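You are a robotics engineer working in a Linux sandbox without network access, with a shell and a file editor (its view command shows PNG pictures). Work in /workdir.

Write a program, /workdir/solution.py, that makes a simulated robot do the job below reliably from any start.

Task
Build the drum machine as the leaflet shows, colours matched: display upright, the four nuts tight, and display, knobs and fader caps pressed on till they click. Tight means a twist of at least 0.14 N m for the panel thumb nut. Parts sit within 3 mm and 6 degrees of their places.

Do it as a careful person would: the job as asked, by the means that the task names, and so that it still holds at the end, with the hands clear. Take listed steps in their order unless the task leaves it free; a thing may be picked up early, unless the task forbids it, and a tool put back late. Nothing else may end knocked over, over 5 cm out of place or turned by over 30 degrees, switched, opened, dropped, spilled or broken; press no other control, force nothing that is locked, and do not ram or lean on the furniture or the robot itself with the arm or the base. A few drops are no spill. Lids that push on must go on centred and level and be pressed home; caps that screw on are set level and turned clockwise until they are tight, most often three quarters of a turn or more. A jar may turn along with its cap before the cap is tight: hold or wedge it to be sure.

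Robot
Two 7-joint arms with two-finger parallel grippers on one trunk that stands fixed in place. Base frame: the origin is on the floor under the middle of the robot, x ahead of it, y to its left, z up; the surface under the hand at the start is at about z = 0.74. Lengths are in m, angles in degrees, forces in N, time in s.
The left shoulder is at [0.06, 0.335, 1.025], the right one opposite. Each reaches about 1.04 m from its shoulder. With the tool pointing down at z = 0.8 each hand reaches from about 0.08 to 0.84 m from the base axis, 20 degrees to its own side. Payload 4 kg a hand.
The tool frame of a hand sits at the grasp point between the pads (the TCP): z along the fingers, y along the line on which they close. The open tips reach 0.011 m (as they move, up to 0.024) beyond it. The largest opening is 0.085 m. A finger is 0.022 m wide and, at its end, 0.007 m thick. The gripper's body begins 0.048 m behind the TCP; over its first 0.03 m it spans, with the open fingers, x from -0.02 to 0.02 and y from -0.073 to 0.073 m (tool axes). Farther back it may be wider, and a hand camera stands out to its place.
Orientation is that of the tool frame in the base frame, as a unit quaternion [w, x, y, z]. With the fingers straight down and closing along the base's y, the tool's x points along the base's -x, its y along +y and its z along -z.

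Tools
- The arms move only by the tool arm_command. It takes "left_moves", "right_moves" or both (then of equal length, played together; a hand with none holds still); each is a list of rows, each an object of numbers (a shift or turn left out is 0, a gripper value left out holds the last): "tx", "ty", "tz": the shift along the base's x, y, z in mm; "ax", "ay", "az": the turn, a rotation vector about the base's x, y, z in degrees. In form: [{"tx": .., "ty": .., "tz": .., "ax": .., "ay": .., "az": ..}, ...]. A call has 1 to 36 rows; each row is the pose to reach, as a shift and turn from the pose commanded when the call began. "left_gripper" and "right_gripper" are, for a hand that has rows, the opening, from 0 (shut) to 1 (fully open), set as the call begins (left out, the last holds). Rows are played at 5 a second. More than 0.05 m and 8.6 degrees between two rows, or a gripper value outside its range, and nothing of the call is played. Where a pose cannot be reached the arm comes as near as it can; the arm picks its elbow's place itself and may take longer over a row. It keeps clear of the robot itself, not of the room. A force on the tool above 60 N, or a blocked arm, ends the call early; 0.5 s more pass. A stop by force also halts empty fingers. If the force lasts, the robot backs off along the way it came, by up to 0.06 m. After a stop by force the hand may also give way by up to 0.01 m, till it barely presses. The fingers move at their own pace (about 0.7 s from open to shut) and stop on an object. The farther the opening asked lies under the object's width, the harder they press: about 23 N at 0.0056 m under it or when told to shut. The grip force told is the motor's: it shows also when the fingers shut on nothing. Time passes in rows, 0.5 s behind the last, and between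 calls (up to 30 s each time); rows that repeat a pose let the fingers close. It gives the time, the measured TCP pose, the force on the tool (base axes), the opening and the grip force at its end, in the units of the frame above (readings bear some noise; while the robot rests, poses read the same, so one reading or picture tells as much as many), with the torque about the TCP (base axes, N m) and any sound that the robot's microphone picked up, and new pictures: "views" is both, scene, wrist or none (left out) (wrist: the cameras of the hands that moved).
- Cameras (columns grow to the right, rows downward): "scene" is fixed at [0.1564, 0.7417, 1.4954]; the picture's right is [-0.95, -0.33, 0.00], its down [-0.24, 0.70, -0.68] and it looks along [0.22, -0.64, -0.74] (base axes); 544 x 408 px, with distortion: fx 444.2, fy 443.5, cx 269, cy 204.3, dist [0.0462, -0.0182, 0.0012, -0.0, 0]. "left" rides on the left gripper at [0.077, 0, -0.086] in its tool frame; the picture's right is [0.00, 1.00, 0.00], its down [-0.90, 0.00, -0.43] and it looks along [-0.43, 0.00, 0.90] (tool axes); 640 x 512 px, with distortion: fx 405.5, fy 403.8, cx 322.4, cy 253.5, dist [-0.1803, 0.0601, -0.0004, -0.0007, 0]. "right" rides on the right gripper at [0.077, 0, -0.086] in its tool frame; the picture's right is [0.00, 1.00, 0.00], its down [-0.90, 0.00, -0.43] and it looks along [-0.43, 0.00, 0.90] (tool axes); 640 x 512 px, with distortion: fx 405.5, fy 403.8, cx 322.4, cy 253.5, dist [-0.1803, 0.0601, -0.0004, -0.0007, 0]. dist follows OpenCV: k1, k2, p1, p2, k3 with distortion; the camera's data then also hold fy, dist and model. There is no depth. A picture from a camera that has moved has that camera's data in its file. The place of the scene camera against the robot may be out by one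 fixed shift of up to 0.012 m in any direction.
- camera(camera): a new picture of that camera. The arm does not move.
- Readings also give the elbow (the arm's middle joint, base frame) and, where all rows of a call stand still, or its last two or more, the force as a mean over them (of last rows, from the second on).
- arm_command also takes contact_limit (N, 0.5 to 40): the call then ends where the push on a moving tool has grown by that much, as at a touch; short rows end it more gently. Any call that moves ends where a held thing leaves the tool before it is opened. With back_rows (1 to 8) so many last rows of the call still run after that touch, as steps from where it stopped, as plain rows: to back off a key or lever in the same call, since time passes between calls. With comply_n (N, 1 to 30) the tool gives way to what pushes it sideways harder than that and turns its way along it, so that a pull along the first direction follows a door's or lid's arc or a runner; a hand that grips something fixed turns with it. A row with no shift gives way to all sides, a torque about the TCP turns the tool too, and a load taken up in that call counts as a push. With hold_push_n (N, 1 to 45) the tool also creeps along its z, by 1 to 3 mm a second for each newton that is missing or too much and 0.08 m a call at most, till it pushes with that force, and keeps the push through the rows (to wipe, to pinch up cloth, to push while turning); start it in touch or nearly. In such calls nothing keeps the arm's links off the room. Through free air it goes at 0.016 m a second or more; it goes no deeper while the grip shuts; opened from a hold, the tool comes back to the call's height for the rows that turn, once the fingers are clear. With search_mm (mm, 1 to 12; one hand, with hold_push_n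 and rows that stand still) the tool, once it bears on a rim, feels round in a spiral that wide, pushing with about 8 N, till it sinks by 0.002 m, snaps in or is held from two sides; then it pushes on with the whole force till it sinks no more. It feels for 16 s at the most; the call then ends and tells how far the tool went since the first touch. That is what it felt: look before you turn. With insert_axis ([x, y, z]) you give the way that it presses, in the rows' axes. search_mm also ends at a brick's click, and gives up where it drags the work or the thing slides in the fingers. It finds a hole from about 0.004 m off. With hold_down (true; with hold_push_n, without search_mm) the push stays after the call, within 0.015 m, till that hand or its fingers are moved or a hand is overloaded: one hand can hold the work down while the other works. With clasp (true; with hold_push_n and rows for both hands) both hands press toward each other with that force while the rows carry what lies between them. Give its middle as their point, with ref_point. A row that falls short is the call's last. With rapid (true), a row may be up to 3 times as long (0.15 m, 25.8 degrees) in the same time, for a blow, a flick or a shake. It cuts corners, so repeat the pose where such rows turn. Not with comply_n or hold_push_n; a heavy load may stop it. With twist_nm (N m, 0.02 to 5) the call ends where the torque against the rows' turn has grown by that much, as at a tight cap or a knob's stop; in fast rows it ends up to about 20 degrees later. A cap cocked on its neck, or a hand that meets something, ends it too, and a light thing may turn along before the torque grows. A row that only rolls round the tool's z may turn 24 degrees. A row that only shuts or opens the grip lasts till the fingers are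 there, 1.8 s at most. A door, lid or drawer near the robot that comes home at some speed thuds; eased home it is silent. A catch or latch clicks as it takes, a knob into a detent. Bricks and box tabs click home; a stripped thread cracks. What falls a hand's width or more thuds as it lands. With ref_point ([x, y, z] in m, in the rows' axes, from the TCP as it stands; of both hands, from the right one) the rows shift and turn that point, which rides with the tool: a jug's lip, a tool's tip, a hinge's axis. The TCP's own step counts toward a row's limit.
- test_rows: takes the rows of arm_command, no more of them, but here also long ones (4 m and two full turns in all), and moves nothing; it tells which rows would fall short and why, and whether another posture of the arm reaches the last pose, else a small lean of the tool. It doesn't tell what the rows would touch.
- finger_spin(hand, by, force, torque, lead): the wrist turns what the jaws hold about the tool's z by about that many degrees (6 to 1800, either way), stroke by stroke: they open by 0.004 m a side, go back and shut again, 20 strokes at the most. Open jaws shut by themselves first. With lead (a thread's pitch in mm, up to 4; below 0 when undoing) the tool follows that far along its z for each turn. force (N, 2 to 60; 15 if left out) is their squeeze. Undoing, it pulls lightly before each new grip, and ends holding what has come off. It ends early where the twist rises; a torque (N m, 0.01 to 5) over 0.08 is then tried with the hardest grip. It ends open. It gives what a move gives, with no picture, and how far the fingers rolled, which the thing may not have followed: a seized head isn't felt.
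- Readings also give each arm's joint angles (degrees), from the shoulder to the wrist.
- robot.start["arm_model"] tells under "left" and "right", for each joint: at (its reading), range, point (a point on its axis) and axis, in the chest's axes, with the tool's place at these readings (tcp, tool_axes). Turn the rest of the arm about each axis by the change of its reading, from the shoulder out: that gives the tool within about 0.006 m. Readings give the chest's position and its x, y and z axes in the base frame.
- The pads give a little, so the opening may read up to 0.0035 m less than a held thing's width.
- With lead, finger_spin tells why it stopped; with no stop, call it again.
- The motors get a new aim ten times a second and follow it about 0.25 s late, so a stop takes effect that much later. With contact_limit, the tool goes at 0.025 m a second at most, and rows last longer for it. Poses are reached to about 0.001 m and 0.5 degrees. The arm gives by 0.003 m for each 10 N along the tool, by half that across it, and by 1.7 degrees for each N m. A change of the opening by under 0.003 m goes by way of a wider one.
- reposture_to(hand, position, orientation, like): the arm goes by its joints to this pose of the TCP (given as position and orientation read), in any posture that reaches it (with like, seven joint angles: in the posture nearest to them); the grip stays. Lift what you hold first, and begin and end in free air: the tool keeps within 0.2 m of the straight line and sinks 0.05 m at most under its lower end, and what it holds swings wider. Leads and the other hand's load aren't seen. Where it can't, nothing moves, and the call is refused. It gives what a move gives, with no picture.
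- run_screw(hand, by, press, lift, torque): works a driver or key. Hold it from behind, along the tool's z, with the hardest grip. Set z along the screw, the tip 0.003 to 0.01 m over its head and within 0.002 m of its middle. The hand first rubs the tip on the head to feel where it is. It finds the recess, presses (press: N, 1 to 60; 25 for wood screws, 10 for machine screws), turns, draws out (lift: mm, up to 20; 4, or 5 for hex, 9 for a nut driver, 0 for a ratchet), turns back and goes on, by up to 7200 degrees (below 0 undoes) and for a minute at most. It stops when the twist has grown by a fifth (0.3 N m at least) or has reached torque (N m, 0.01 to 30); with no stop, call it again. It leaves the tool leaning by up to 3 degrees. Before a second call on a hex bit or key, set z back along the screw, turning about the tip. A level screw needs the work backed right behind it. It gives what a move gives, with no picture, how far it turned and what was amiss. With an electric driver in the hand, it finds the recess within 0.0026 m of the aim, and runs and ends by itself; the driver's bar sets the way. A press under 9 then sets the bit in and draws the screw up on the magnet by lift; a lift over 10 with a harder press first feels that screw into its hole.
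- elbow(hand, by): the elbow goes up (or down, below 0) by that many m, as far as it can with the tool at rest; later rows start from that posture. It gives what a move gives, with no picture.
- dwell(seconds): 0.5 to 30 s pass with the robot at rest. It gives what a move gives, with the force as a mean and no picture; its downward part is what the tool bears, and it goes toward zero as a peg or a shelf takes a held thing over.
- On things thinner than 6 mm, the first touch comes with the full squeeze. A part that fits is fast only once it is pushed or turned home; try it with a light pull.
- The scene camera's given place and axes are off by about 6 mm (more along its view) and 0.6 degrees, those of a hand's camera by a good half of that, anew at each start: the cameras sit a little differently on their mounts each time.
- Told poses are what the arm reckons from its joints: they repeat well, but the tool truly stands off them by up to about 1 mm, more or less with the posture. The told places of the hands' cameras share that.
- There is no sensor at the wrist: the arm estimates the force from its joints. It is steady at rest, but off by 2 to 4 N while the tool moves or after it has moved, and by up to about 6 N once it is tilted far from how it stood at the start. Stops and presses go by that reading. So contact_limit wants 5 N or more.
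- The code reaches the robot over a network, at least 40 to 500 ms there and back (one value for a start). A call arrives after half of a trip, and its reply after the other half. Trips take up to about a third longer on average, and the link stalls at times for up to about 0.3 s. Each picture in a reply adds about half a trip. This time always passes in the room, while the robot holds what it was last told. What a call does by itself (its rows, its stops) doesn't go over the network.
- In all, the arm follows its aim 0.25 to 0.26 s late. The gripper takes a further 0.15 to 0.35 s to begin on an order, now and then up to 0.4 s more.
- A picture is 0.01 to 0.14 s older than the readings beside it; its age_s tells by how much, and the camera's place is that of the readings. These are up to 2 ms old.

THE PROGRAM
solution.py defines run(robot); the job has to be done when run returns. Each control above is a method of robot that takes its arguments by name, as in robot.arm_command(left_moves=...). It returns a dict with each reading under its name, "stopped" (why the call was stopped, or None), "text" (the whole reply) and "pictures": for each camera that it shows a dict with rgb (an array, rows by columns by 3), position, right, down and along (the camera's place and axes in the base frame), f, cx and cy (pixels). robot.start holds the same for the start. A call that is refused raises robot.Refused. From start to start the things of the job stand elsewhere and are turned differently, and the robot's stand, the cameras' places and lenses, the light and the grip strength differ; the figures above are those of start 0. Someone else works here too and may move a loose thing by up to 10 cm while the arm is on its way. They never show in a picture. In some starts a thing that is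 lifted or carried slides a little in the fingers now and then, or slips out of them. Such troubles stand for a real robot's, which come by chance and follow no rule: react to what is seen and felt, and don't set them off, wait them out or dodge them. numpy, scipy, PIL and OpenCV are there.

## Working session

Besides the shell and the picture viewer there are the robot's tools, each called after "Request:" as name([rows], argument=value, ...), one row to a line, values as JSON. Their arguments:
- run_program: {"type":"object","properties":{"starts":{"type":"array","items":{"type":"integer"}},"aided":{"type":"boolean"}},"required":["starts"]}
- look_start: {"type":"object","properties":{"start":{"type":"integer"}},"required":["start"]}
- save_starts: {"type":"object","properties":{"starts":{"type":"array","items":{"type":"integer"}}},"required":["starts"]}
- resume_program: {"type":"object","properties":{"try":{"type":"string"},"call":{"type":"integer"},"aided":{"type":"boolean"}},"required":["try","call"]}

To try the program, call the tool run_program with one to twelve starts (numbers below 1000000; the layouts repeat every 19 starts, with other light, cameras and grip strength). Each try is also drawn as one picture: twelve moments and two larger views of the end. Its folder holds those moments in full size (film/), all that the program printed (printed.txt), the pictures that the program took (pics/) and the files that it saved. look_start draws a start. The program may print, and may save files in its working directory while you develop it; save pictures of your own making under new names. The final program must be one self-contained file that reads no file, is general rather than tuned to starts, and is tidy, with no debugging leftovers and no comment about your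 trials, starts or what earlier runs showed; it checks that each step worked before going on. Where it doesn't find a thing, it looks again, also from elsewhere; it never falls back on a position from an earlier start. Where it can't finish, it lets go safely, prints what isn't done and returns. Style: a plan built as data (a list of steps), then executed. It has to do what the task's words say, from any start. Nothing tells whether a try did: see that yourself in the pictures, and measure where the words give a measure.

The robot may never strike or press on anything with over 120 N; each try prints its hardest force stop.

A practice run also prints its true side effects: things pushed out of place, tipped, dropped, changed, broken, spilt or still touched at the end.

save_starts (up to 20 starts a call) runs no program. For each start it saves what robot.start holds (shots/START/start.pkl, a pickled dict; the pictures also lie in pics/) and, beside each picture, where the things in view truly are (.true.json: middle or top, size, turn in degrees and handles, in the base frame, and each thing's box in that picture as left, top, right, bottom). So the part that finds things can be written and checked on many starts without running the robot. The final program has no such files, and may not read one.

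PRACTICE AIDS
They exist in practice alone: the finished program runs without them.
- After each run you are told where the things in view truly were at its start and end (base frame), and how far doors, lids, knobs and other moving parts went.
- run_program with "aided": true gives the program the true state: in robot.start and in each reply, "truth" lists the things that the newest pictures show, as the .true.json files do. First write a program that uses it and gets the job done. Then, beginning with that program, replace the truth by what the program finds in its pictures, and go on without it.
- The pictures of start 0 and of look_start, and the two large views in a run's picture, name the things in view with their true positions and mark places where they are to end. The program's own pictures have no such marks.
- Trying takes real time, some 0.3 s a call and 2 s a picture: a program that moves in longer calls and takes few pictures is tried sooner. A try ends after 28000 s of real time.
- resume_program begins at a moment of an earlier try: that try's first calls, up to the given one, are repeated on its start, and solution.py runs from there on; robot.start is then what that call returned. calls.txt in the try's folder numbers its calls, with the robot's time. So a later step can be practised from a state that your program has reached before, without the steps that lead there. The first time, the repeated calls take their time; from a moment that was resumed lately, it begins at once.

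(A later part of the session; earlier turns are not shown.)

```bash
cd /workdir && cat src/80_builder.py src/90_plan.py
```

```text
# ---------------------------------------------------------------- handling one thing

JAMMED = 0.0017     # a hand that stops this far from where it was sent has met something


class Hands:
    """Takes things up and lays them down, and knows what is in the jaws."""

    def __init__(self, rig):
        self.rig, self.bench = rig, rig.bench
        self.held = None

    def doubt(self, thing):
        """Gives up what is known of how this thing lies, so that it is looked at again."""
        if thing.kind not in SMALL_KINDS:
            self.rig.measure(thing, self.rig.arms_for(thing.place))
        elif not thing.fitted:
            thing.kind, thing.pose = None, shift(*thing.place)

    def confirm(self, thing, view, held=()):
        """Brings a thing's pose up to date with a close picture; it is a setback if that shows it elsewhere."""
        if thing in self.bench.assembly:
            thing = self.bench.deck
        kind = thing.kind
        if kind in SMALL_KINDS:
            pose, score = track([view], kind.shape, thing.pose, CLOSE_FIT, FLAT, self.bench.near(thing), shift(*thing.place))
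            if kind.turns is None and tilt(pose) < 7:
                pose = frame(thing.pose[:3, :3], pose[:3, 3])
            found = score > 0.3 and alike(kind, pose, thing.pose, 0.004, 12)
            thing.pose = pose if found else thing.pose
        else:
            found = self.bench.follow(thing, [view], 0.005 if thing is self.bench.deck else 0.012, held)
        if not found:
            self.empty()
            self.doubt(thing)
            raise Setback(f"the {kind.name} is not where it was")

    def sight(self, move):
        """Takes the open hand before the thing and looks just where it is; gives the tool's pose for the grip."""
        thing = move.thing
        self.confirm(thing, self.rig.look_from(move.arm, thing.pose @ move.grip.pose @ shift(z=-STANDOFF), move.take.opening))
        return thing.pose @ move.grip.pose

    def grasp(self, move):
        """Shuts the jaws on the thing; gives the tool's pose."""
        arm, tool = move.arm, self.sight(move)
        arm.feel(tool @ shift(z=0.005 - STANDOFF), tool)
        self.held = move
        if gap(arm.pose, tool)[0] < JAMMED and not arm.go(width=0) and move.grip.holds_at(arm.width):
            return tool
        self.rig.shunned.append(tool)
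        self.empty()
        raise Setback("the grip did not take")

    def pick_up(self, move):
        self.grasp(move)
        move.lifted = True
        move.arm.move(shift(z=0.015) @ move.arm.aim, stride=0.008)

    def let_go(self, opening):
        """Opens the jaws, draws the hand back, and gives its picture."""
        arm, self.held = self.held.arm, None
        arm.go(width=opening)
        away = arm.aim @ shift(z=-STANDOFF)
        arm.go(blend(arm.aim, away, 0.15), blend(arm.aim, away, 0.4), away, away, away, look=True)
        return arm.view()

    def lay_down(self, pose, opening):
        move = self.held
        tool = pose @ move.grip.pose
        self.rig.travel(move.arm, shift(z=HOVER) @ tool)
        move.arm.feel(tool, stride=0.004)
        move.thing.pose = pose
        self.let_go(opening)
        self.doubt(move.thing)

    def shift_aside(self, move):
        self.pick_up(move)
        self.lay_down(move.goal, move.give.opening)

    def empty(self):
        """Lets go of what is held, or sets it down; looks for it if it has slipped out."""
        move = self.held
        if move is None:
            return
        arm, thing = move.arm, move.thing
        if not move.lifted:
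            self.let_go(move.take.opening)
            return self.doubt(thing)
        arm.go(width=0)
        if arm.width > 0.004:
            return self.lay_down(Planner(self.rig, thing).refuge(move), move.take.opening)
        self.held, fallen = None, level(arm.pose @ inverse(move.grip.pose))
        arm.go(shift(z=0.06) @ arm.aim)
        if thing.kind in SMALL_KINDS:
            self.bench.parts.remove(thing)
            self.rig.search_near(fallen[:3, 3])
        else:
            thing.pose = frame(fallen[:3, :3], np.r_[fallen[:2, 3], self.bench.rests[thing.kind].pose[2, 3]])
            self.doubt(thing)

    def clear(self, zone, near, but=None):
        """Looks closely at one patch for which `zone` is true, or else takes one loose part out of it; tells whether it did."""
        parts = [part for part in self.bench.parts if not (part.fitted or part is but or self.rig.is_decoy(part)) and zone(part.place)]
        for part in sorted(parts, key=lambda part: (part.kind is not None, np.linalg.norm(part.place - near))):
            if part.kind is None:
                self.rig.study(part, self.rig.arms_for(part.place))
                return True
            move = Planner(self.rig, part, zone).removal()
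            if move:
                self.shift_aside(move)
                return True
        return False

    def grip_seen(self, view):
        """The tool's pose in the frame of what it holds, as the picture shows it."""
        kind, meant = self.held.thing.kind, view.tool @ inverse(self.held.grip.pose)
        if kind in SMALL_KINDS:
            starts = [shift(z=-slide) @ meant for slide in (0, 0.003, 0.006)]
            fits = [track([view], kind.shape, start, CLOSE_FIT, BETWEEN_JAWS, pivot=frame(view.tool[:3, :3], start[:3, 3])) for start in starts]
            seen, score = max(fits, key=lambda fit: fit[1])
            way, down, across = view.aside(kind, seen, meant), view.aside(kind, shift(z=-MM) @ meant, meant), view.tool[:3, 1]
            slide = MM * (way @ down) / (down @ down)
            pose = shift(*(across * (way @ across) - Z * slide if slide > 0.002 else way)) @ meant
        else:
            pose, score = track([view], kind.shape, meant, WIDE_FIT)
            seen = pose
        if score < 0.3 or gap(pose, meant)[0] > (0.006 if kind in SMALL_KINDS else 0.012) or gap(seen, meant)[1] > 7:
            raise Setback(f"the {kind.name} has slid in the fingers")
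        return inverse(pose) @ view.tool

    def move_at(self, thing):
        """A hand and a grip for working on a thing that is in its place."""
        move = Planner(self.rig, thing).direct(thing.pose, thing.pose) or Planner(self.rig, thing, bold=True).direct(thing.pose, thing.pose)
        if move is None:
            raise Setback(f"the {thing.kind.name} is out of reach")
        return move

    def press(self, thing, arm, force):
        """Presses on the thing from above with the shut fingers; gives how far over its known top they stay."""
        tips = level(thing.pose) @ shift(*np.array(thing.kind.thumb) * MM + Z * tip_reach(0))
        poses = [tips @ frame(turn(Z, spin) @ DOWN) for spin in (90, 270)]
        tool = max(poses, key=lambda pose: arm.posture(pose) is not None)
        self.rig.look_from(arm, shift(z=0.025) @ tool, 0)
        arm.feel(shift(z=thing.kind.rest * (thing.kind in SMALL_KINDS)) @ tool, stride=0.003)
        arm.push(force)
        height = arm.pose[2, 3] - tool[2, 3]
        arm.move(shift(z=STANDOFF) @ arm.aim)
        return height


# ---------------------------------------------------------------- building

@dataclass(eq=False)
class Seat:
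    """Where a part of this kind and colour belongs: at x, y, z (mm) on the case, the board or the panel."""
    kind: Kind
    colour: int
    base: Kind
    at: tuple
    part: Thing = None
    jammed: bool = False    # what sits there has to come off and go on anew

    def pose(self, bench):
        base = bench.large[self.base].pose
        return (base @ bench.front if self.base is CASE else base) @ shift(*np.array(self.at) * MM)


class Builder:
    """The steps of the job. Each raises a Setback unless it has seen, felt or heard that it worked."""

    def __init__(self, robot):
        self.rig = Rig(robot)
        self.bench, self.hands = self.rig.bench, Hands(self.rig)

    def survey(self):
        self.rig.survey()

    def tune_camera(self, hand):
        self.rig.tune_camera(hand)

    def take_stock(self):
        self.rig.take_stock()

    def draw_case_near(self):
        """Pulls the case towards the robot, if that is needed for the hands to reach all over it."""
        case = self.bench.large[CASE]
        spots = np.array([*POSTS.values(), *SHAFTS.values(), HEADER])
        spots = at_height(np.r_[spots, -spots], PANEL_IN_CASE + 28)

        def farthest(pose):
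            return max(min(arm.stretch(downward(spot + Z * HOVER)) for arm in self.rig.arms) for spot in carry(pose, spots))

        if farthest(case.pose) < 0.719 or case is not self.bench.deck:
            return
        way = next((way for way in np.arange(0.005, 0.12, 0.002) if farthest(case.pose @ shift(y=-way)) < 0.715), 0.12) + 0.004
        goal = case.pose @ shift(y=-way)
        lane = partial(Thing(CASE, goal @ shift(y=-0.012)).spans, margin=0.028)
        for _ in range(20):
            if not self.hands.clear(lane, case.place):
                break
        move = Planner(self.rig, case).direct(case.pose, goal)
        if move is None:
            raise Setback("the case cannot be gripped")
        self.hands.grasp(move)
        move.arm.go(goal @ move.grip.pose, stride=0.003)
        case.pose = level(move.arm.pose @ inverse(move.grip.pose))
        self.hands.let_go(0.015)
        self.rig.measure(case, [move.arm])
        if farthest(case.pose) > 0.719:
            raise Setback("the case is still too far away")

    def tell_front(self):
        """Notes which of the case's long walls is the lettered one."""
        self.bench.front = frame(turn(Z, 0 if self.rig.lettering(self.bench.large[CASE].pose) else 180))

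    def aim_at(self, seat, move, spin):
        """Hovers over the seat, and looks at it and at the held thing; gives the tool's pose with the thing seated."""
        view = self.rig.look_from(move.arm, shift(z=HOVER) @ seat.pose(self.bench) @ spin @ move.grip.pose)
        grip = self.hands.grip_seen(view)
        if seat.kind in SMALL_KINDS:
            self.hands.confirm(self.bench.deck, view, [Thing(seat.kind, view.tool @ inverse(grip))])
        else:
            grip = self.hands.grip_seen(move.arm.look(shift(z=HOVER - 0.002) @ seat.pose(self.bench) @ grip, stride=0.005))
        return seat.pose(self.bench) @ spin @ grip

    def lower(self, seat, move, spin):
        """Lowers the held thing onto its seat, pushing and feeling round if need be; tells whether it went down."""
        arm, rest, snaps = move.arm, seat.kind.rest, move.arm.snaps
        resting = shift(z=rest) @ self.aim_at(seat, move, spin)
        arm.feel(shift(z=HOVER - rest - 0.003) @ resting, shift(z=-0.001) @ resting, stride=0.0035)
        for options in ({}, {"search_mm": 3}):
            if arm.pose[2, 3] - resting[2, 3] > JAMMED and arm.snaps == snaps:
                arm.push(10, **options)
        return arm.pose[2, 3] - resting[2, 3] < 2.5 * JAMMED or arm.snaps > snaps

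    def insert(self, seat, move):
        """Takes the thing to its seat, presses it if it is one that clicks, and lets go; gives the picture after that."""
        arm, thing, kind = move.arm, move.thing, seat.kind
        spin = inverse(seat.pose(self.bench)) @ move.goal
        if kind not in SMALL_KINDS:
            self.rig.measure(self.bench.large[CASE], [arm])
        self.hands.pick_up(move)
        snaps = arm.snaps
        if not any(self.lower(seat, move, spin) for _ in range(2)):
            raise Setback(f"the {kind.name} does not go into its place")
        for options in ({}, {"search_mm": 2}):
            if kind.push and arm.snaps == snaps:
                arm.push(kind.push, **options)
        thing.pose, thing.home = seat.pose(self.bench) @ spin, kind.push > 0 and arm.snaps > snaps
        return self.hands.let_go(move.grip.width + (TIGHT_SPARE if kind in SMALL_KINDS else SPARE))

    def is_on(self, seat, pose):
        """Whether a thing in this pose is on its seat, or on the way down to it."""
        half = seat.kind.rest / 2
        off = inverse(seat.pose(self.bench)) @ pose
        return alike(seat.kind, off, shift(z=half), 0.0035 + half, 5) and np.linalg.norm(off[:2, 3]) < 0.0022

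    def looks_seated(self, seat, thing, view):
        """Whether this one picture leaves no doubt that the small part is on its seat."""
        if not self.bench.follow(self.bench.deck, [view], 0.005, [thing]):
            return False
        meant = shift(z=seat.kind.rest) @ seat.pose(self.bench)
        pose, score = track([view], seat.kind.shape, meant, CLOSE_FIT, LEVEL, self.bench.near(thing))
        return score > 0.35 and np.linalg.norm(view.aside(seat.kind, pose, meant)) < 0.0015 and alike(seat.kind, pose, meant, 0.005, 5)

    def accept(self, seat, thing):
        thing.fitted, seat.part = True, thing
        if seat.kind in SMALL_KINDS:
            thing.pose = seat.pose(self.bench)

    def reject(self, seat, reason):
        """Marks the part on this seat as one to take off and put on again."""
        thing, seat.part, seat.jammed = seat.part, None, True
        thing.fitted = False
        self.hands.doubt(thing)
        raise Setback(f"the {seat.kind.name} {reason}")

    def advance(self, seat):
        """Does the next thing that brings a part nearer to this seat."""
        kind, deck = seat.kind, self.bench.deck
        thing = self.rig.find(kind, seat.colour, seat.pose(self.bench)[:3, 3]) if kind in SMALL_KINDS else self.bench.large[kind]
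        place, jammed, seat.jammed = Thing(kind, seat.pose(self.bench)), seat.jammed, False
        if self.is_on(seat, thing.pose) and not jammed:
            return self.accept(seat, thing)
        if self.hands.clear(lambda points: deck.spans(points) & place.spans(points, 0.04), place.place, thing):
            return
        move = Planner(self.rig, thing).next_move(place.pose)
        if move is None and self.hands.clear(partial(thing.spans, margin=0.05), thing.place, thing):
            return
        move = move or Planner(self.rig, thing, bold=True).next_move(place.pose)
        if move is None:
            self.hands.doubt(thing)
            raise Setback(f"there is no way to bring the {kind.name} to its place")
        if not move.seating:
            return self.hands.shift_aside(move)
        view = self.insert(seat, move)
        if kind not in SMALL_KINDS:
            self.rig.measure(thing, [move.arm])
        elif thing.home or self.looks_seated(seat, thing, view):
            self.accept(seat, thing)
        else:
            self.hands.doubt(thing)
            self.rig.study(thing, [move.arm])

    def fit(self, seat):
        """Fetches the part for this seat and puts it there."""
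        for _ in range(12):
            if seat.part is None:
                self.advance(seat)
        if seat.part is None:
            raise Setback(f"the {seat.kind.name} is not in its place yet")

    def bed_down(self, seat):
        """Sees to it that board or panel lies all the way down on its posts."""
        thing, arm = seat.part, self.rig.arms_for(seat.part.place)[0]
        for force in (8, 15, 22, None):
            corners = carry(inverse(seat.pose(self.bench)) @ thing.pose, at_height(oblong(*thing.kind.size[:2] / MM), 0))
            if corners[:, 2].max() < 0.002:
                thing.pose = level(thing.pose)
                return
            if force:
                self.hands.press(thing, arm, force)
                thing.fitted, seat.part = False, None
                self.rig.measure(thing, [arm])
                self.accept(seat, thing)
        self.reject(seat, "does not go down")

    def click_home(self, seat):
        """Presses a part that has not clicked yet till it does, or is felt to be all the way down."""
        thing = seat.part
        for force in (22, 30):
            if not thing.home:
                move = self.hands.move_at(thing)
                self.hands.sight(move)
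                snaps = move.arm.snaps
                height = self.hands.press(thing, move.arm, force)
                thing.home = move.arm.snaps > snaps or (force == 30 and height < JAMMED)
        if not thing.home:
            self.reject(seat, "does not click")

    def tighten(self, seat):
        """Runs a nut down in long strokes, and screws it on from there till the twist rises."""
        nut, thread, move = seat.part, 360 * THREAD_TURNS, self.hands.move_at(seat.part)
        arm, tool, stroke = move.arm, self.hands.grasp(move), 360
        while stroke > 180 and nut.turned + 2 * ROLL_END < thread - 90:
            stroke = arm.stroke(move.take.opening, TIGHT)
            nut.turned += stroke
        while not nut.home and nut.turned < 2.2 * thread:
            arm.move(shift(z=tool[2, 3] - arm.aim[2, 3]) @ arm.aim)
            nut.home = arm.spin(450, TIGHT if nut.turned < thread + 450 else BARELY_TIGHT)
            nut.turned += 450
        self.hands.let_go(move.take.opening)
        if not nut.home and self.hands.press(nut, arm, 8) > JAMMED:
            self.reject(seat, "does not take the thread")

    def withdraw(self):
        """Sets down what is still held, and takes both hands clear."""
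        for action in [self.hands.empty] + [partial(self.rig.park, arm) for arm in self.rig.arms]:
            try:
                action()
            except Setback as setback:
                print(f"While withdrawing: {setback}")


# ---------------------------------------------------------------- the plan

TRIES = 10


class Step:
    """What is done in one go, and begun anew after a setback. Each action is called with the builder."""

    def __init__(self, title, *actions):
        self.title, self.actions = title, actions


def mounting(title, seat, before=None, after=None):
    actions = [before, partial(Builder.fit, seat=seat), after and partial(after, seat=seat)]
    return Step(f"fit the {title}", *filter(None, actions))


def make_plan():
    """The steps of the leaflet, after those that get to know the bench."""
    plan = [Step("survey the bench", Builder.survey)]
    plan += [Step(f"calibrate the {hand} camera", partial(Builder.tune_camera, hand=hand)) for hand in reversed(HANDS)]
    plan += [Step("spot the small parts", Builder.take_stock),
             Step("make the case ready", Builder.draw_case_near, Builder.tell_front),
             mounting("board", Seat(BOARD, GREEN, CASE, (0, 0, BOARD_IN_CASE)), Builder.draw_case_near, Builder.bed_down)]
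    plan += [mounting(f"{row} {COLOUR_NAMES[colour]} pad", Seat(PAD, colour, BOARD, (x, y, 0)))
             for row, y in PAD_ROWS.items() for colour, x in PAD_COLUMNS.items()]
    plan += [mounting("display", Seat(DISPLAY, BLACK, BOARD, (*HEADER, 0)), after=Builder.click_home),
             mounting("panel", Seat(PANEL, CREAM, CASE, (0, 0, PANEL_IN_CASE)), after=Builder.bed_down)]
    plan += [mounting(f"{name} nut", Seat(NUT, YELLOW, PANEL, (*at, 0)), after=Builder.tighten) for name, at in POSTS.items()]
    plan += [mounting(f"{COLOUR_NAMES[colour]} knob", Seat(KNOB, colour, PANEL, (*at, 0)), after=Builder.click_home)
             for colour, at in SHAFTS.items()]
    plan += [mounting(f"{name} fader cap", Seat(CAP, BLACK, PANEL, (*at, 0)), after=Builder.click_home) for name, at in LEVERS.items()]
    return plan


def perform(builder, step):
    """Tries a step till it has worked; tells whether it has."""
    for _ in range(TRIES):
        try:
            builder.hands.empty()
            for action in step.actions:
                action(builder)
            return True
        except Setback as setback:
            print(f"{step.title}: {setback}")
    return False


def run(robot):
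    builder, plan = Builder(robot), make_plan()
    left = list(itertools.dropwhile(partial(perform, builder), plan))
    builder.withdraw()
    print("Not done: " + "; ".join(step.title for step in left) if left else "The drum machine is built.")
```

```bash
cd /workdir && cat src/40_bench.py src/42_recognise.py
```

```text
# ---------------------------------------------------------------- what is known of the bench

AREA = np.array([[0.10, -0.75], [1.00, 0.85]])


def lattice(low, high, step):
    """Points (rows along x, columns along y) that cover a rectangle, at height 0."""
    xs, ys = (np.arange(a, b, step) for a, b in zip(low, high))
    return np.stack(np.broadcast_arrays(xs[:, None], ys[None], 0.0), -1)


def disc(diameter):
    return cv2.getStructuringElement(cv2.MORPH_ELLIPSE, (int(diameter) | 1,) * 2)


def cleaned(mask, close=1, trim=1):
    mask = cv2.morphologyEx(mask.astype(np.uint8), cv2.MORPH_CLOSE, disc(close))
    return cv2.morphologyEx(mask, cv2.MORPH_OPEN, disc(trim)) > 0


def patches(mask):
    """The connected patches of a mask, the largest first."""
    count, names, stats, _ = cv2.connectedComponentsWithStats(mask.astype(np.uint8), connectivity=4)
    return [names == k for k in 1 + np.argsort(-stats[1:, cv2.CC_STAT_AREA])]


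def tally(points, readings):
    """For each point, in how many pictures it has each label."""
    votes = np.zeros(points.shape[:-1] + (len(LABELS),), np.float32)
    for labels in readings:
        votes += labels[..., None] == LABELS
    votes[..., UNSEEN] = 0.1
    return votes


def rectangle(points, z):
    """The pose (x along the long side, pointing to the robot's right) and the sides of the rectangle round the points."""
    corners = cv2.boxPoints(cv2.minAreaRect((points[:, :2] / MM).astype(np.float32))) * MM
    long, short = sorted((corners[1] - corners[0], corners[2] - corners[1]), key=lambda side: -side @ side)
    yaw = np.degrees(np.arctan2(long[1], long[0])) % 180 - 180
    return frame(turn(Z, yaw), (*corners.mean(0), z)), np.linalg.norm([long, short], axis=1)


class Bench:
    STEP = 0.003

    def __init__(self):
        self.table = 0.74
        self.mat, self.ends, self.clutter = None, None, None
        self.large, self.rests, self.parts = {}, {}, []
        self.front = np.eye(4)      # turns the case's axes so that its lettered wall is the front one

    def overview(self, views):
        points = lattice(*AREA, self.STEP) + Z * (self.table + 0.008)
        return points, tally(points, (view.labels_at(points) for view in views))

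    def find_table(self, views):
        """Finds the mat, the table's edges, and where other large things stand on the table."""
        points, votes = self.overview(views)
        labels = votes.argmax(-1)
        found = patches(cleaned(labels == BLUE_MAT, 1, 2))
        if not found:
            raise Setback("the mat is not in sight")
        pose, _ = rectangle(points[found[0]], self.table + MAT_HEIGHT)
        self.mat = Thing(MAT, track(views, MAT.shape, pose, WIDE_FIT[1:], FLAT)[0])
        inside = carry(inverse(self.mat.pose), points)[..., :2]
        half = MAT.size[:2] / 2
        self.ends = np.zeros((2, 2))
        for axis, (side, sign) in itertools.product((0, 1), enumerate((-1, 1))):
            beyond = sign * inside[..., axis] - half[axis]
            band = (np.abs(inside[..., 1 - axis]) < half[1 - axis]) & (beyond > 0.006) & (labels != UNSEEN)
            strip = (beyond[band] / self.STEP).astype(int)
            bare = np.flatnonzero(np.bincount(strip, labels[band] == BLACK, 1) > 0.6 * np.bincount(strip, None, 1))
            self.ends[side, axis] = sign * (half[axis] + (bare[0] * self.STEP if len(bare) else 1.0))
        other = (votes[..., WOOD] < 0.5 * votes.sum(-1)) & self.on_table(points, 0.01) & ~self.mat.spans(points, 0.012)
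        self.clutter = cleaned(cleaned(other, 1, 3), 7, 17)

    def on_table(self, points, margin=0.0):
        inside = carry(inverse(self.mat.pose), points)[..., :2]
        return ((inside > self.ends[0] + margin) & (inside < self.ends[1] - margin)).all(-1)

    def is_cluttered(self, points):
        cells = np.clip(((points[..., :2] - AREA[0]) / self.STEP).round().astype(int), 0, np.array(self.clutter.shape) - 1)
        return self.clutter[cells[..., 0], cells[..., 1]]

    def find_large(self, kind, views):
        """Finds case, board or panel by colour and size, and by its edges how it lies."""
        points, votes = self.overview(views)
        mask = (votes[..., kind.colours].sum(-1) > 0.4 * votes.sum(-1)) & self.on_table(points, 0.005) & self.mat.spans(points, 0.1)
        thing = self.large.get(kind)
        if kind is CASE:
            z, yaws, stiffness = self.mat.pose[2, 3], (0,), FLAT
        else:
            z, yaws, stiffness = thing.pose[2, 3] if thing else self.mat.pose[2, 3] + 0.015, (0, 180), FREE
        starts = [thing.pose] if thing else []
        for patch in patches(cleaned(mask, 13 if kind is PANEL else 5, 13))[:3]:
            pose, sides = rectangle(points[patch], z)
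            if np.abs(sides - kind.size[:2]).max() < 0.06:
                starts += [pose @ frame(turn(Z, yaw), (x, y, 0)) for x, y, yaw in itertools.product((0, -0.007, 0.007), (0, -0.007, 0.007), yaws)]
        best, score = None, 0.33
        for pose in starts:
            view = max(views, key=lambda view: view.shows(carry(pose, kind.shape.points[::20])).sum())
            if score < 0.6:
                fit = track([view], kind.shape, pose, WIDE_FIT[1:], stiffness, self.near(thing) if thing else ())
                best, score = fit if fit[1] > score else (best, score)
        if best is None:
            raise Setback(f"the {kind.name} is not in sight")
        if thing is None:
            self.large[kind] = Thing(kind, best)
            self.rests.update({kind: Thing(RAILS[kind], level(best))} if kind in RAILS else {})
        elif kind is CASE and gap(best, thing.pose)[1] > 90:
            self.relocate(thing, best @ frame(turn(Z, 180)))
        else:
            self.relocate(thing, level(best) if thing.fitted else best)

    def known(self, without=None):
        return [thing for thing in [*self.large.values(), *self.parts] if thing.kind and thing is not without]

    def near(self, thing):
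        """The known things that may stand before this one in a picture."""
        return [other for other in self.known(thing) if other.spans(thing.place, 0.04) or (thing.kind and thing.spans(other.place, 0.04))]

    @property
    def assembly(self):
        """The case and what has been fitted to it."""
        return [thing for thing in self.known() if thing.fitted or thing.kind is CASE]

    @property
    def deck(self):
        """The uppermost of case, board and panel in the assembly."""
        return max((thing for thing in self.assembly if thing.kind not in SMALL_KINDS), key=lambda thing: thing.pose[2, 3])

    @property
    def ceiling(self):
        """The height of the tallest thing on the mat."""
        return max([self.table + 0.053] + [carry(thing.pose, thing.kind.shape.corners)[:, 2].max() for thing in self.known()])

    def relocate(self, thing, pose):
        """Gives the thing a new pose; what is joined to it goes along."""
        change = pose @ inverse(thing.pose)
        for other in self.assembly if thing in self.assembly else [thing]:
            other.pose = change @ other.pose

    def follow(self, thing, views, leeway, held=()):
        """Brings the pose of a large thing up to date with these pictures; tells whether they show it within the leeway."""
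        reaches, standing = WIDE_FIT if leeway > 0.005 else WIDE_FIT[2:], thing in self.assembly
        pose, score = track(views, thing.kind.shape, thing.pose, reaches, LEVEL if standing else FREE, [*held, *self.near(thing)])
        found = score > 0.38 and gap(pose, thing.pose)[0] < leeway and not (standing and abs(pose[2, 3] - thing.pose[2, 3]) > 0.0035)
        if found:
            self.relocate(thing, pose)
        return found

    def floor(self, points, margin=0.0):
        """The height of the flat thing that a small part would lie on at these points."""
        heights = np.where(self.mat.spans(points, margin), self.mat.pose[2, 3], self.table)
        for thing in self.large.values():
            heights = np.where(thing.spans(points, margin), np.maximum(heights, thing.pose[2, 3]), heights)
        return heights

    def evidence(self, view, points, without=None):
        """The labels at these points, with all plain ground as BLUE_MAT and all that is accounted for as UNSEEN."""
        flat = points.reshape(-1, 3)
        labels = view.labels_at(flat)

        def sunk(points, z):
            return points + (points - view.eye) * ((z - points[:, 2]) / (points[:, 2] - view.eye[2]))[:, None]

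        labels[labels == WOOD] = BLUE_MAT
        labels[(labels <= BLACK) & ~self.on_table(sunk(flat, self.table), 0.002)] = UNSEEN
        for thing in self.known(without):
            index = np.flatnonzero((labels != BLUE_MAT) & (labels != UNSEEN) & thing.spans(flat, 0.05))
            here, shape = flat[index], thing.kind.shape
            ground = sunk(here, self.floor(here) + 0.0003)
            if thing.kind in RAILS:
                plain = np.isin(labels[index], thing.kind.colours + (OTHER,))
                labels[index[plain & thing.covers(sunk(here, self.table), view.eye)]] = BLUE_MAT
                covered = thing.covers(sunk(here, thing.pose[2, 3] - 0.0004), view.eye, shape.solids[1:] + shape.marks)
                covered &= thing.pose[2, 3] > ground[:, 2] - 0.004
                covered |= thing.covers(ground, view.eye, shape.solids[1:])
            else:
                covered = thing.covers(ground, view.eye)
            if thing.kind is CASE:
                covered &= np.isin(labels[index], CASE.colours + (CREAM,)) | thing.spans(here, -0.005)
            labels[index[covered]] = UNSEEN
        return labels.reshape(points.shape[:-1])

    def spot_parts(self, views, low, high, step):
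        """Notes each patch of colour in this rectangle that nothing known accounts for."""
        points = lattice(low, high, step)
        points[..., 2] = self.floor(points) + 0.009
        votes = tally(points, (self.evidence(view, points) for view in views))
        seen = votes[..., OTHER:].sum(-1)
        raised = (votes[..., BLUE_MAT] < 0.5 * seen) & self.on_table(points, -0.008) & ~self.is_cluttered(points)
        raised &= self.mat.spans(points, 0.16)
        colours = np.where(votes[..., RED:].sum(-1) >= 0.3 * seen, RED + votes[..., RED:].argmax(-1), BLACK)

        def judged(part):
            cell = tuple(((part.place[:2] - low) / step).round().astype(int))
            return all(5 <= k < size - 5 for k, size in zip(cell, seen.shape)) and seen[cell] > 0

        self.parts = [part for part in self.parts if part.kind or not judged(part)]
        for colour in range(BLACK, BLUE + 1):
            for patch in patches(cleaned(raised & (colours == colour), 0.002 / step, 0.007 / step)):
                breadth = np.sqrt(patch.sum()) * step
                share = votes[patch][:, colour].sum() / seen[patch].sum()
                part = Thing(None, shift(*points[patch].mean(0)), colour, breadth)
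                long, short = rectangle(points[patch], 0)[1]
                if 0.009 < breadth < 0.07 and long < 3 * short and share > 0.2 and judged(part):
                    self.parts.append(part)


# ---------------------------------------------------------------- telling what a small part is, and how it lies

@cache
def attitudes(kind):
    """Rotations spread over all the ways in which a part can lie."""
    spins = [0] if kind.turns is None else range(0, min(180, 360 // len(kind.turns)), 15)
    found = []
    for slope in np.linspace(0, 180, 9)[:9 if kind in (PAD, NUT) else 5]:
        for bearing in np.linspace(0, 360, max(1, round(16 * np.sin(np.radians(slope)))), endpoint=False):
            found += [turn(Z, bearing) @ turn(Y, slope) @ turn(Z, spin) for spin in spins]
    return np.array(found)


def lookalikes(kind, pose):
    """The poses in which the part fills about the same room."""
    turns = {PAD: [], NUT: [(X, 180)], KNOB: [(X, 180)], CAP: [(X, 180)],
             DISPLAY: [(X, 180), (Y, 180), (Z, 180), (X, 90), (X, -90), (Y + Z, 180), (Y - Z, 180)]}[kind]
    return [pose] + [pose @ shift(*kind.middle) @ frame(turn(*about)) @ shift(*-kind.middle) for about in turns]


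def signs_seen(views, kind, pose):
    """From -1 to 1: how well the marks on the part's top and underside agree with this pose."""
    agreement, weights = 0.0, 0.3
    for view, sign in itertools.product(views, kind.signs):
        inner, outer = (carry(pose, at_height(patch, sign.z)) for patch in (sign.inner, sign.outer))
        facing = unit(view.eye - inner.mean(0)) @ pose[:3, 2] * (1 if sign.z else -1)
        if facing > 0.2 and view.shows(np.r_[inner, outer]).all():
            tint, light = view.balanced
            image = np.ascontiguousarray(tint[..., 0]) if sign.redness else light
            first, second = (view.sample(image, view.project(points)[None]).mean() for points in (inner, outer))
            share = (first - second) / sign.contrast if sign.contrast else 1 - abs(first - second) / (0.15 if sign.redness else 0.4)
            agreement += facing * (2 * np.clip(share, 0, 1) - 1)
            weights += facing
    return agreement / weights


class Sighting:
    """What a few close pictures show round one place, each laid out on the level plane through it."""
    STEP, HALF = 0.001, 0.042

    def __init__(self, bench, views, part):
        self.bench, self.views, self.place = bench, views, part.place
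        self.low = self.place[:2] - self.HALF
        points = lattice(self.low, self.place[:2] + self.HALF, self.STEP) + Z * self.place[2]
        self.labels = [bench.evidence(view, points, part) for view in views]
        self.lights = [view.sample(view.balanced[1], view.project(points)) for view in views]
        self.neighbours = bench.near(part)
        self.core = np.linalg.norm(points - self.place, axis=-1) < 0.012

    def colours(self):
        """The colours that fill a fair share of the place."""
        counts = np.bincount(np.concatenate([labels[self.core] for labels in self.labels]), minlength=len(LABELS))
        return [colour for colour in range(BLACK, BLUE + 1) if counts[colour] > 0.12 * counts[OTHER:].sum()]

    def votes(self, kind, colour):
        """For each picture, how much each cell speaks for or against being that part."""
        worth = np.full(len(LABELS), -0.6, np.float32)
        worth[[UNSEEN, OTHER, CREAM, BLUE_MAT]] = 0, 0.1, -0.1, -1
        worth[{NUT: [ORANGE], DISPLAY: [RED, ORANGE]}.get(kind, [BLACK])] = 0.1 if kind in (NUT, DISPLAY) else -0.2
        worth[colour] = 1
        votes = [worth[labels] for labels in self.labels]
        if colour == BLACK:
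            for cells, labels, light in zip(votes, self.labels, self.lights):
                cells[labels == BLUE_MAT] = np.clip((-0.8 - light[labels == BLUE_MAT]) / 0.35, -1, 0.6)
        return votes

    def support(self, votes, corners):
        """The votes within the outline of each of these sets of corners."""
        totals = np.zeros(len(corners))
        for view, cells in zip(self.views, votes):
            rays = corners - view.eye
            flat = view.eye[:2] + rays[..., :2] * (self.place[2] - view.eye[2]) / rays[..., 2:]
            for k, points in enumerate((16 * (flat - self.low)[..., ::-1] / self.STEP).astype(np.int32)):
                mask = cv2.fillConvexPoly(np.zeros_like(cells), cv2.convexHull(points), 1.0, shift=4)
                totals[k] += cells.ravel() @ mask.ravel()
        return totals

    def climb(self, votes, kind, centre, rot, steps):
        """Shifts and turns the part while that gains votes."""
        corners = kind.shape.corners - kind.middle
        for distance, angle in steps:
            moves = [(np.zeros(3), np.eye(3))] + [(axis * distance, np.eye(3)) for axis in (X, Y, Z, -X, -Y, -Z)]
            moves += [(np.zeros(3), turn(axis, angle)) for axis in (X, Y, Z, -X, -Y, -Z) if angle]
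            for _ in range(8):
                totals = self.support(votes, np.array([corners @ (spin @ rot).T + centre + way for way, spin in moves]))
                way, spin = moves[totals.argmax()]
                centre, rot = centre + way, spin @ rot
                if not totals.argmax():
                    break
        return totals.max(), centre, rot

    def outlines(self, kind, colour):
        """A few poses in which the part's outline fits the patch of this colour, with their votes."""
        votes, corners = self.votes(kind, colour), kind.shape.corners - kind.middle
        rots, centre = attitudes(kind), self.place
        some = rots[::1 if kind.turns is None else 5]
        for distance in (0.003, 0.0015):
            rot = some[self.support(votes, corners @ some.transpose(0, 2, 1) + centre).argmax()]
            centre = self.climb(votes, kind, centre, rot, ((distance, 0),))[1]
        totals = self.support(votes, corners @ rots.transpose(0, 2, 1) + centre)
        upright = np.argmax(np.where(rots[:, 2, 2] > 0.99, totals, -np.inf))
        chosen = []
        for k in [upright, *np.argsort(-totals)]:
            if len(chosen) < 4 and all(abs(rots[k][:, 2] @ rots[other][:, 2]) < 0.8 for other in chosen):
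                chosen.append(k)
        found = [self.climb(votes, kind, centre, rots[k], ((0.0015, 10), (0.0007, 5))) for k in chosen]
        found.append(self.climb(votes, kind, centre, rots[upright], ((0.0007, 0),)))
        return [(total, kind, colour, frame(rot, at - rot @ kind.middle)) for total, at, rot in found]

    def judge(self, kind, colour, pose, most):
        """Fits the edges from this pose on; gives a merit and the part."""
        pose, edges = track(self.views, kind.shape, pose, (5, 3, 2, 1.5), FREE, self.neighbours)
        corners = carry(pose, kind.shape.corners)
        filled = self.support(self.votes(kind, colour), corners[None])[0] / most
        sunk = (self.bench.floor(corners, -0.003) - corners[:, 2]).max()
        afloat = (corners[:, 2] - self.bench.floor(corners, 0.003)).min()
        merit = filled + edges + 0.25 * signs_seen(self.views, kind, pose) - np.clip((max(sunk, afloat) - 0.0012) / 0.008, 0, 0.35)
        return merit, edges, Thing(kind, pose, colour)

    def verdicts(self):
        guesses = [guess for colour in self.colours() for kind in SMALL_KINDS if colour in kind.colours for guess in self.outlines(kind, colour)]
        most = max((guess[0] for guess in guesses), default=0)
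        verdicts, tried = [], []
        for total, kind, colour, guess in sorted(guesses, key=lambda guess: -guess[0]):
            for pose in lookalikes(kind, guess) if total > max(0.8 * most, 60 * len(self.views)) else ():
                if not any(kind is other and alike(kind, pose, earlier, 0.002, 9) for other, earlier in tried):
                    tried.append((kind, pose))
                    verdicts.append(self.judge(kind, colour, pose, most))
        return sorted(verdicts, key=lambda verdict: -verdict[0])

    def recognise(self):
        """The small part that explains the pictures best, or None; and whether that is beyond doubt."""
        verdicts = self.verdicts()
        if not verdicts:
            return None, True
        merit, edges, part = verdicts[0]
        if merit < 1.1 or edges < 0.24:
            return None, False
        rivals = [other for other, _, rival in verdicts if rival.kind is not part.kind or not alike(part.kind, part.pose, rival.pose, 0.003, 12)]
        part.pose, part.breadth = squared_up(part.kind, part.pose), np.sqrt(part.kind.size[:2].prod())
        return part, edges > 0.35 and merit - max(rivals, default=0) > 0.15


def squared_up(kind, pose):
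    """The pose set level if it nearly is; a round part is also turned so that its x is level."""
    if tilt(pose) < 7:
        rot = level(pose)[:3, :3]
    elif kind.turns is None:
        across = unit(np.cross(Z, pose[:3, 2]))
        rot = np.c_[across, np.cross(pose[:3, 2], across), pose[:3, 2]]
    else:
        rot = pose[:3, :3]
    return frame(rot, carry(pose, kind.middle) - rot @ kind.middle)


def alike(kind, a, b, distance, angle):
    """Whether two poses of a part differ by no more than this, its symmetry aside."""
    if kind.turns is None:
        off = tilt(inverse(a) @ b)
    else:
        off = min(gap(a @ frame(turn(Z, spin)), b)[1] for spin in kind.turns)
    return off < angle and np.linalg.norm(carry(a, kind.middle) - carry(b, kind.middle)) < distance
```

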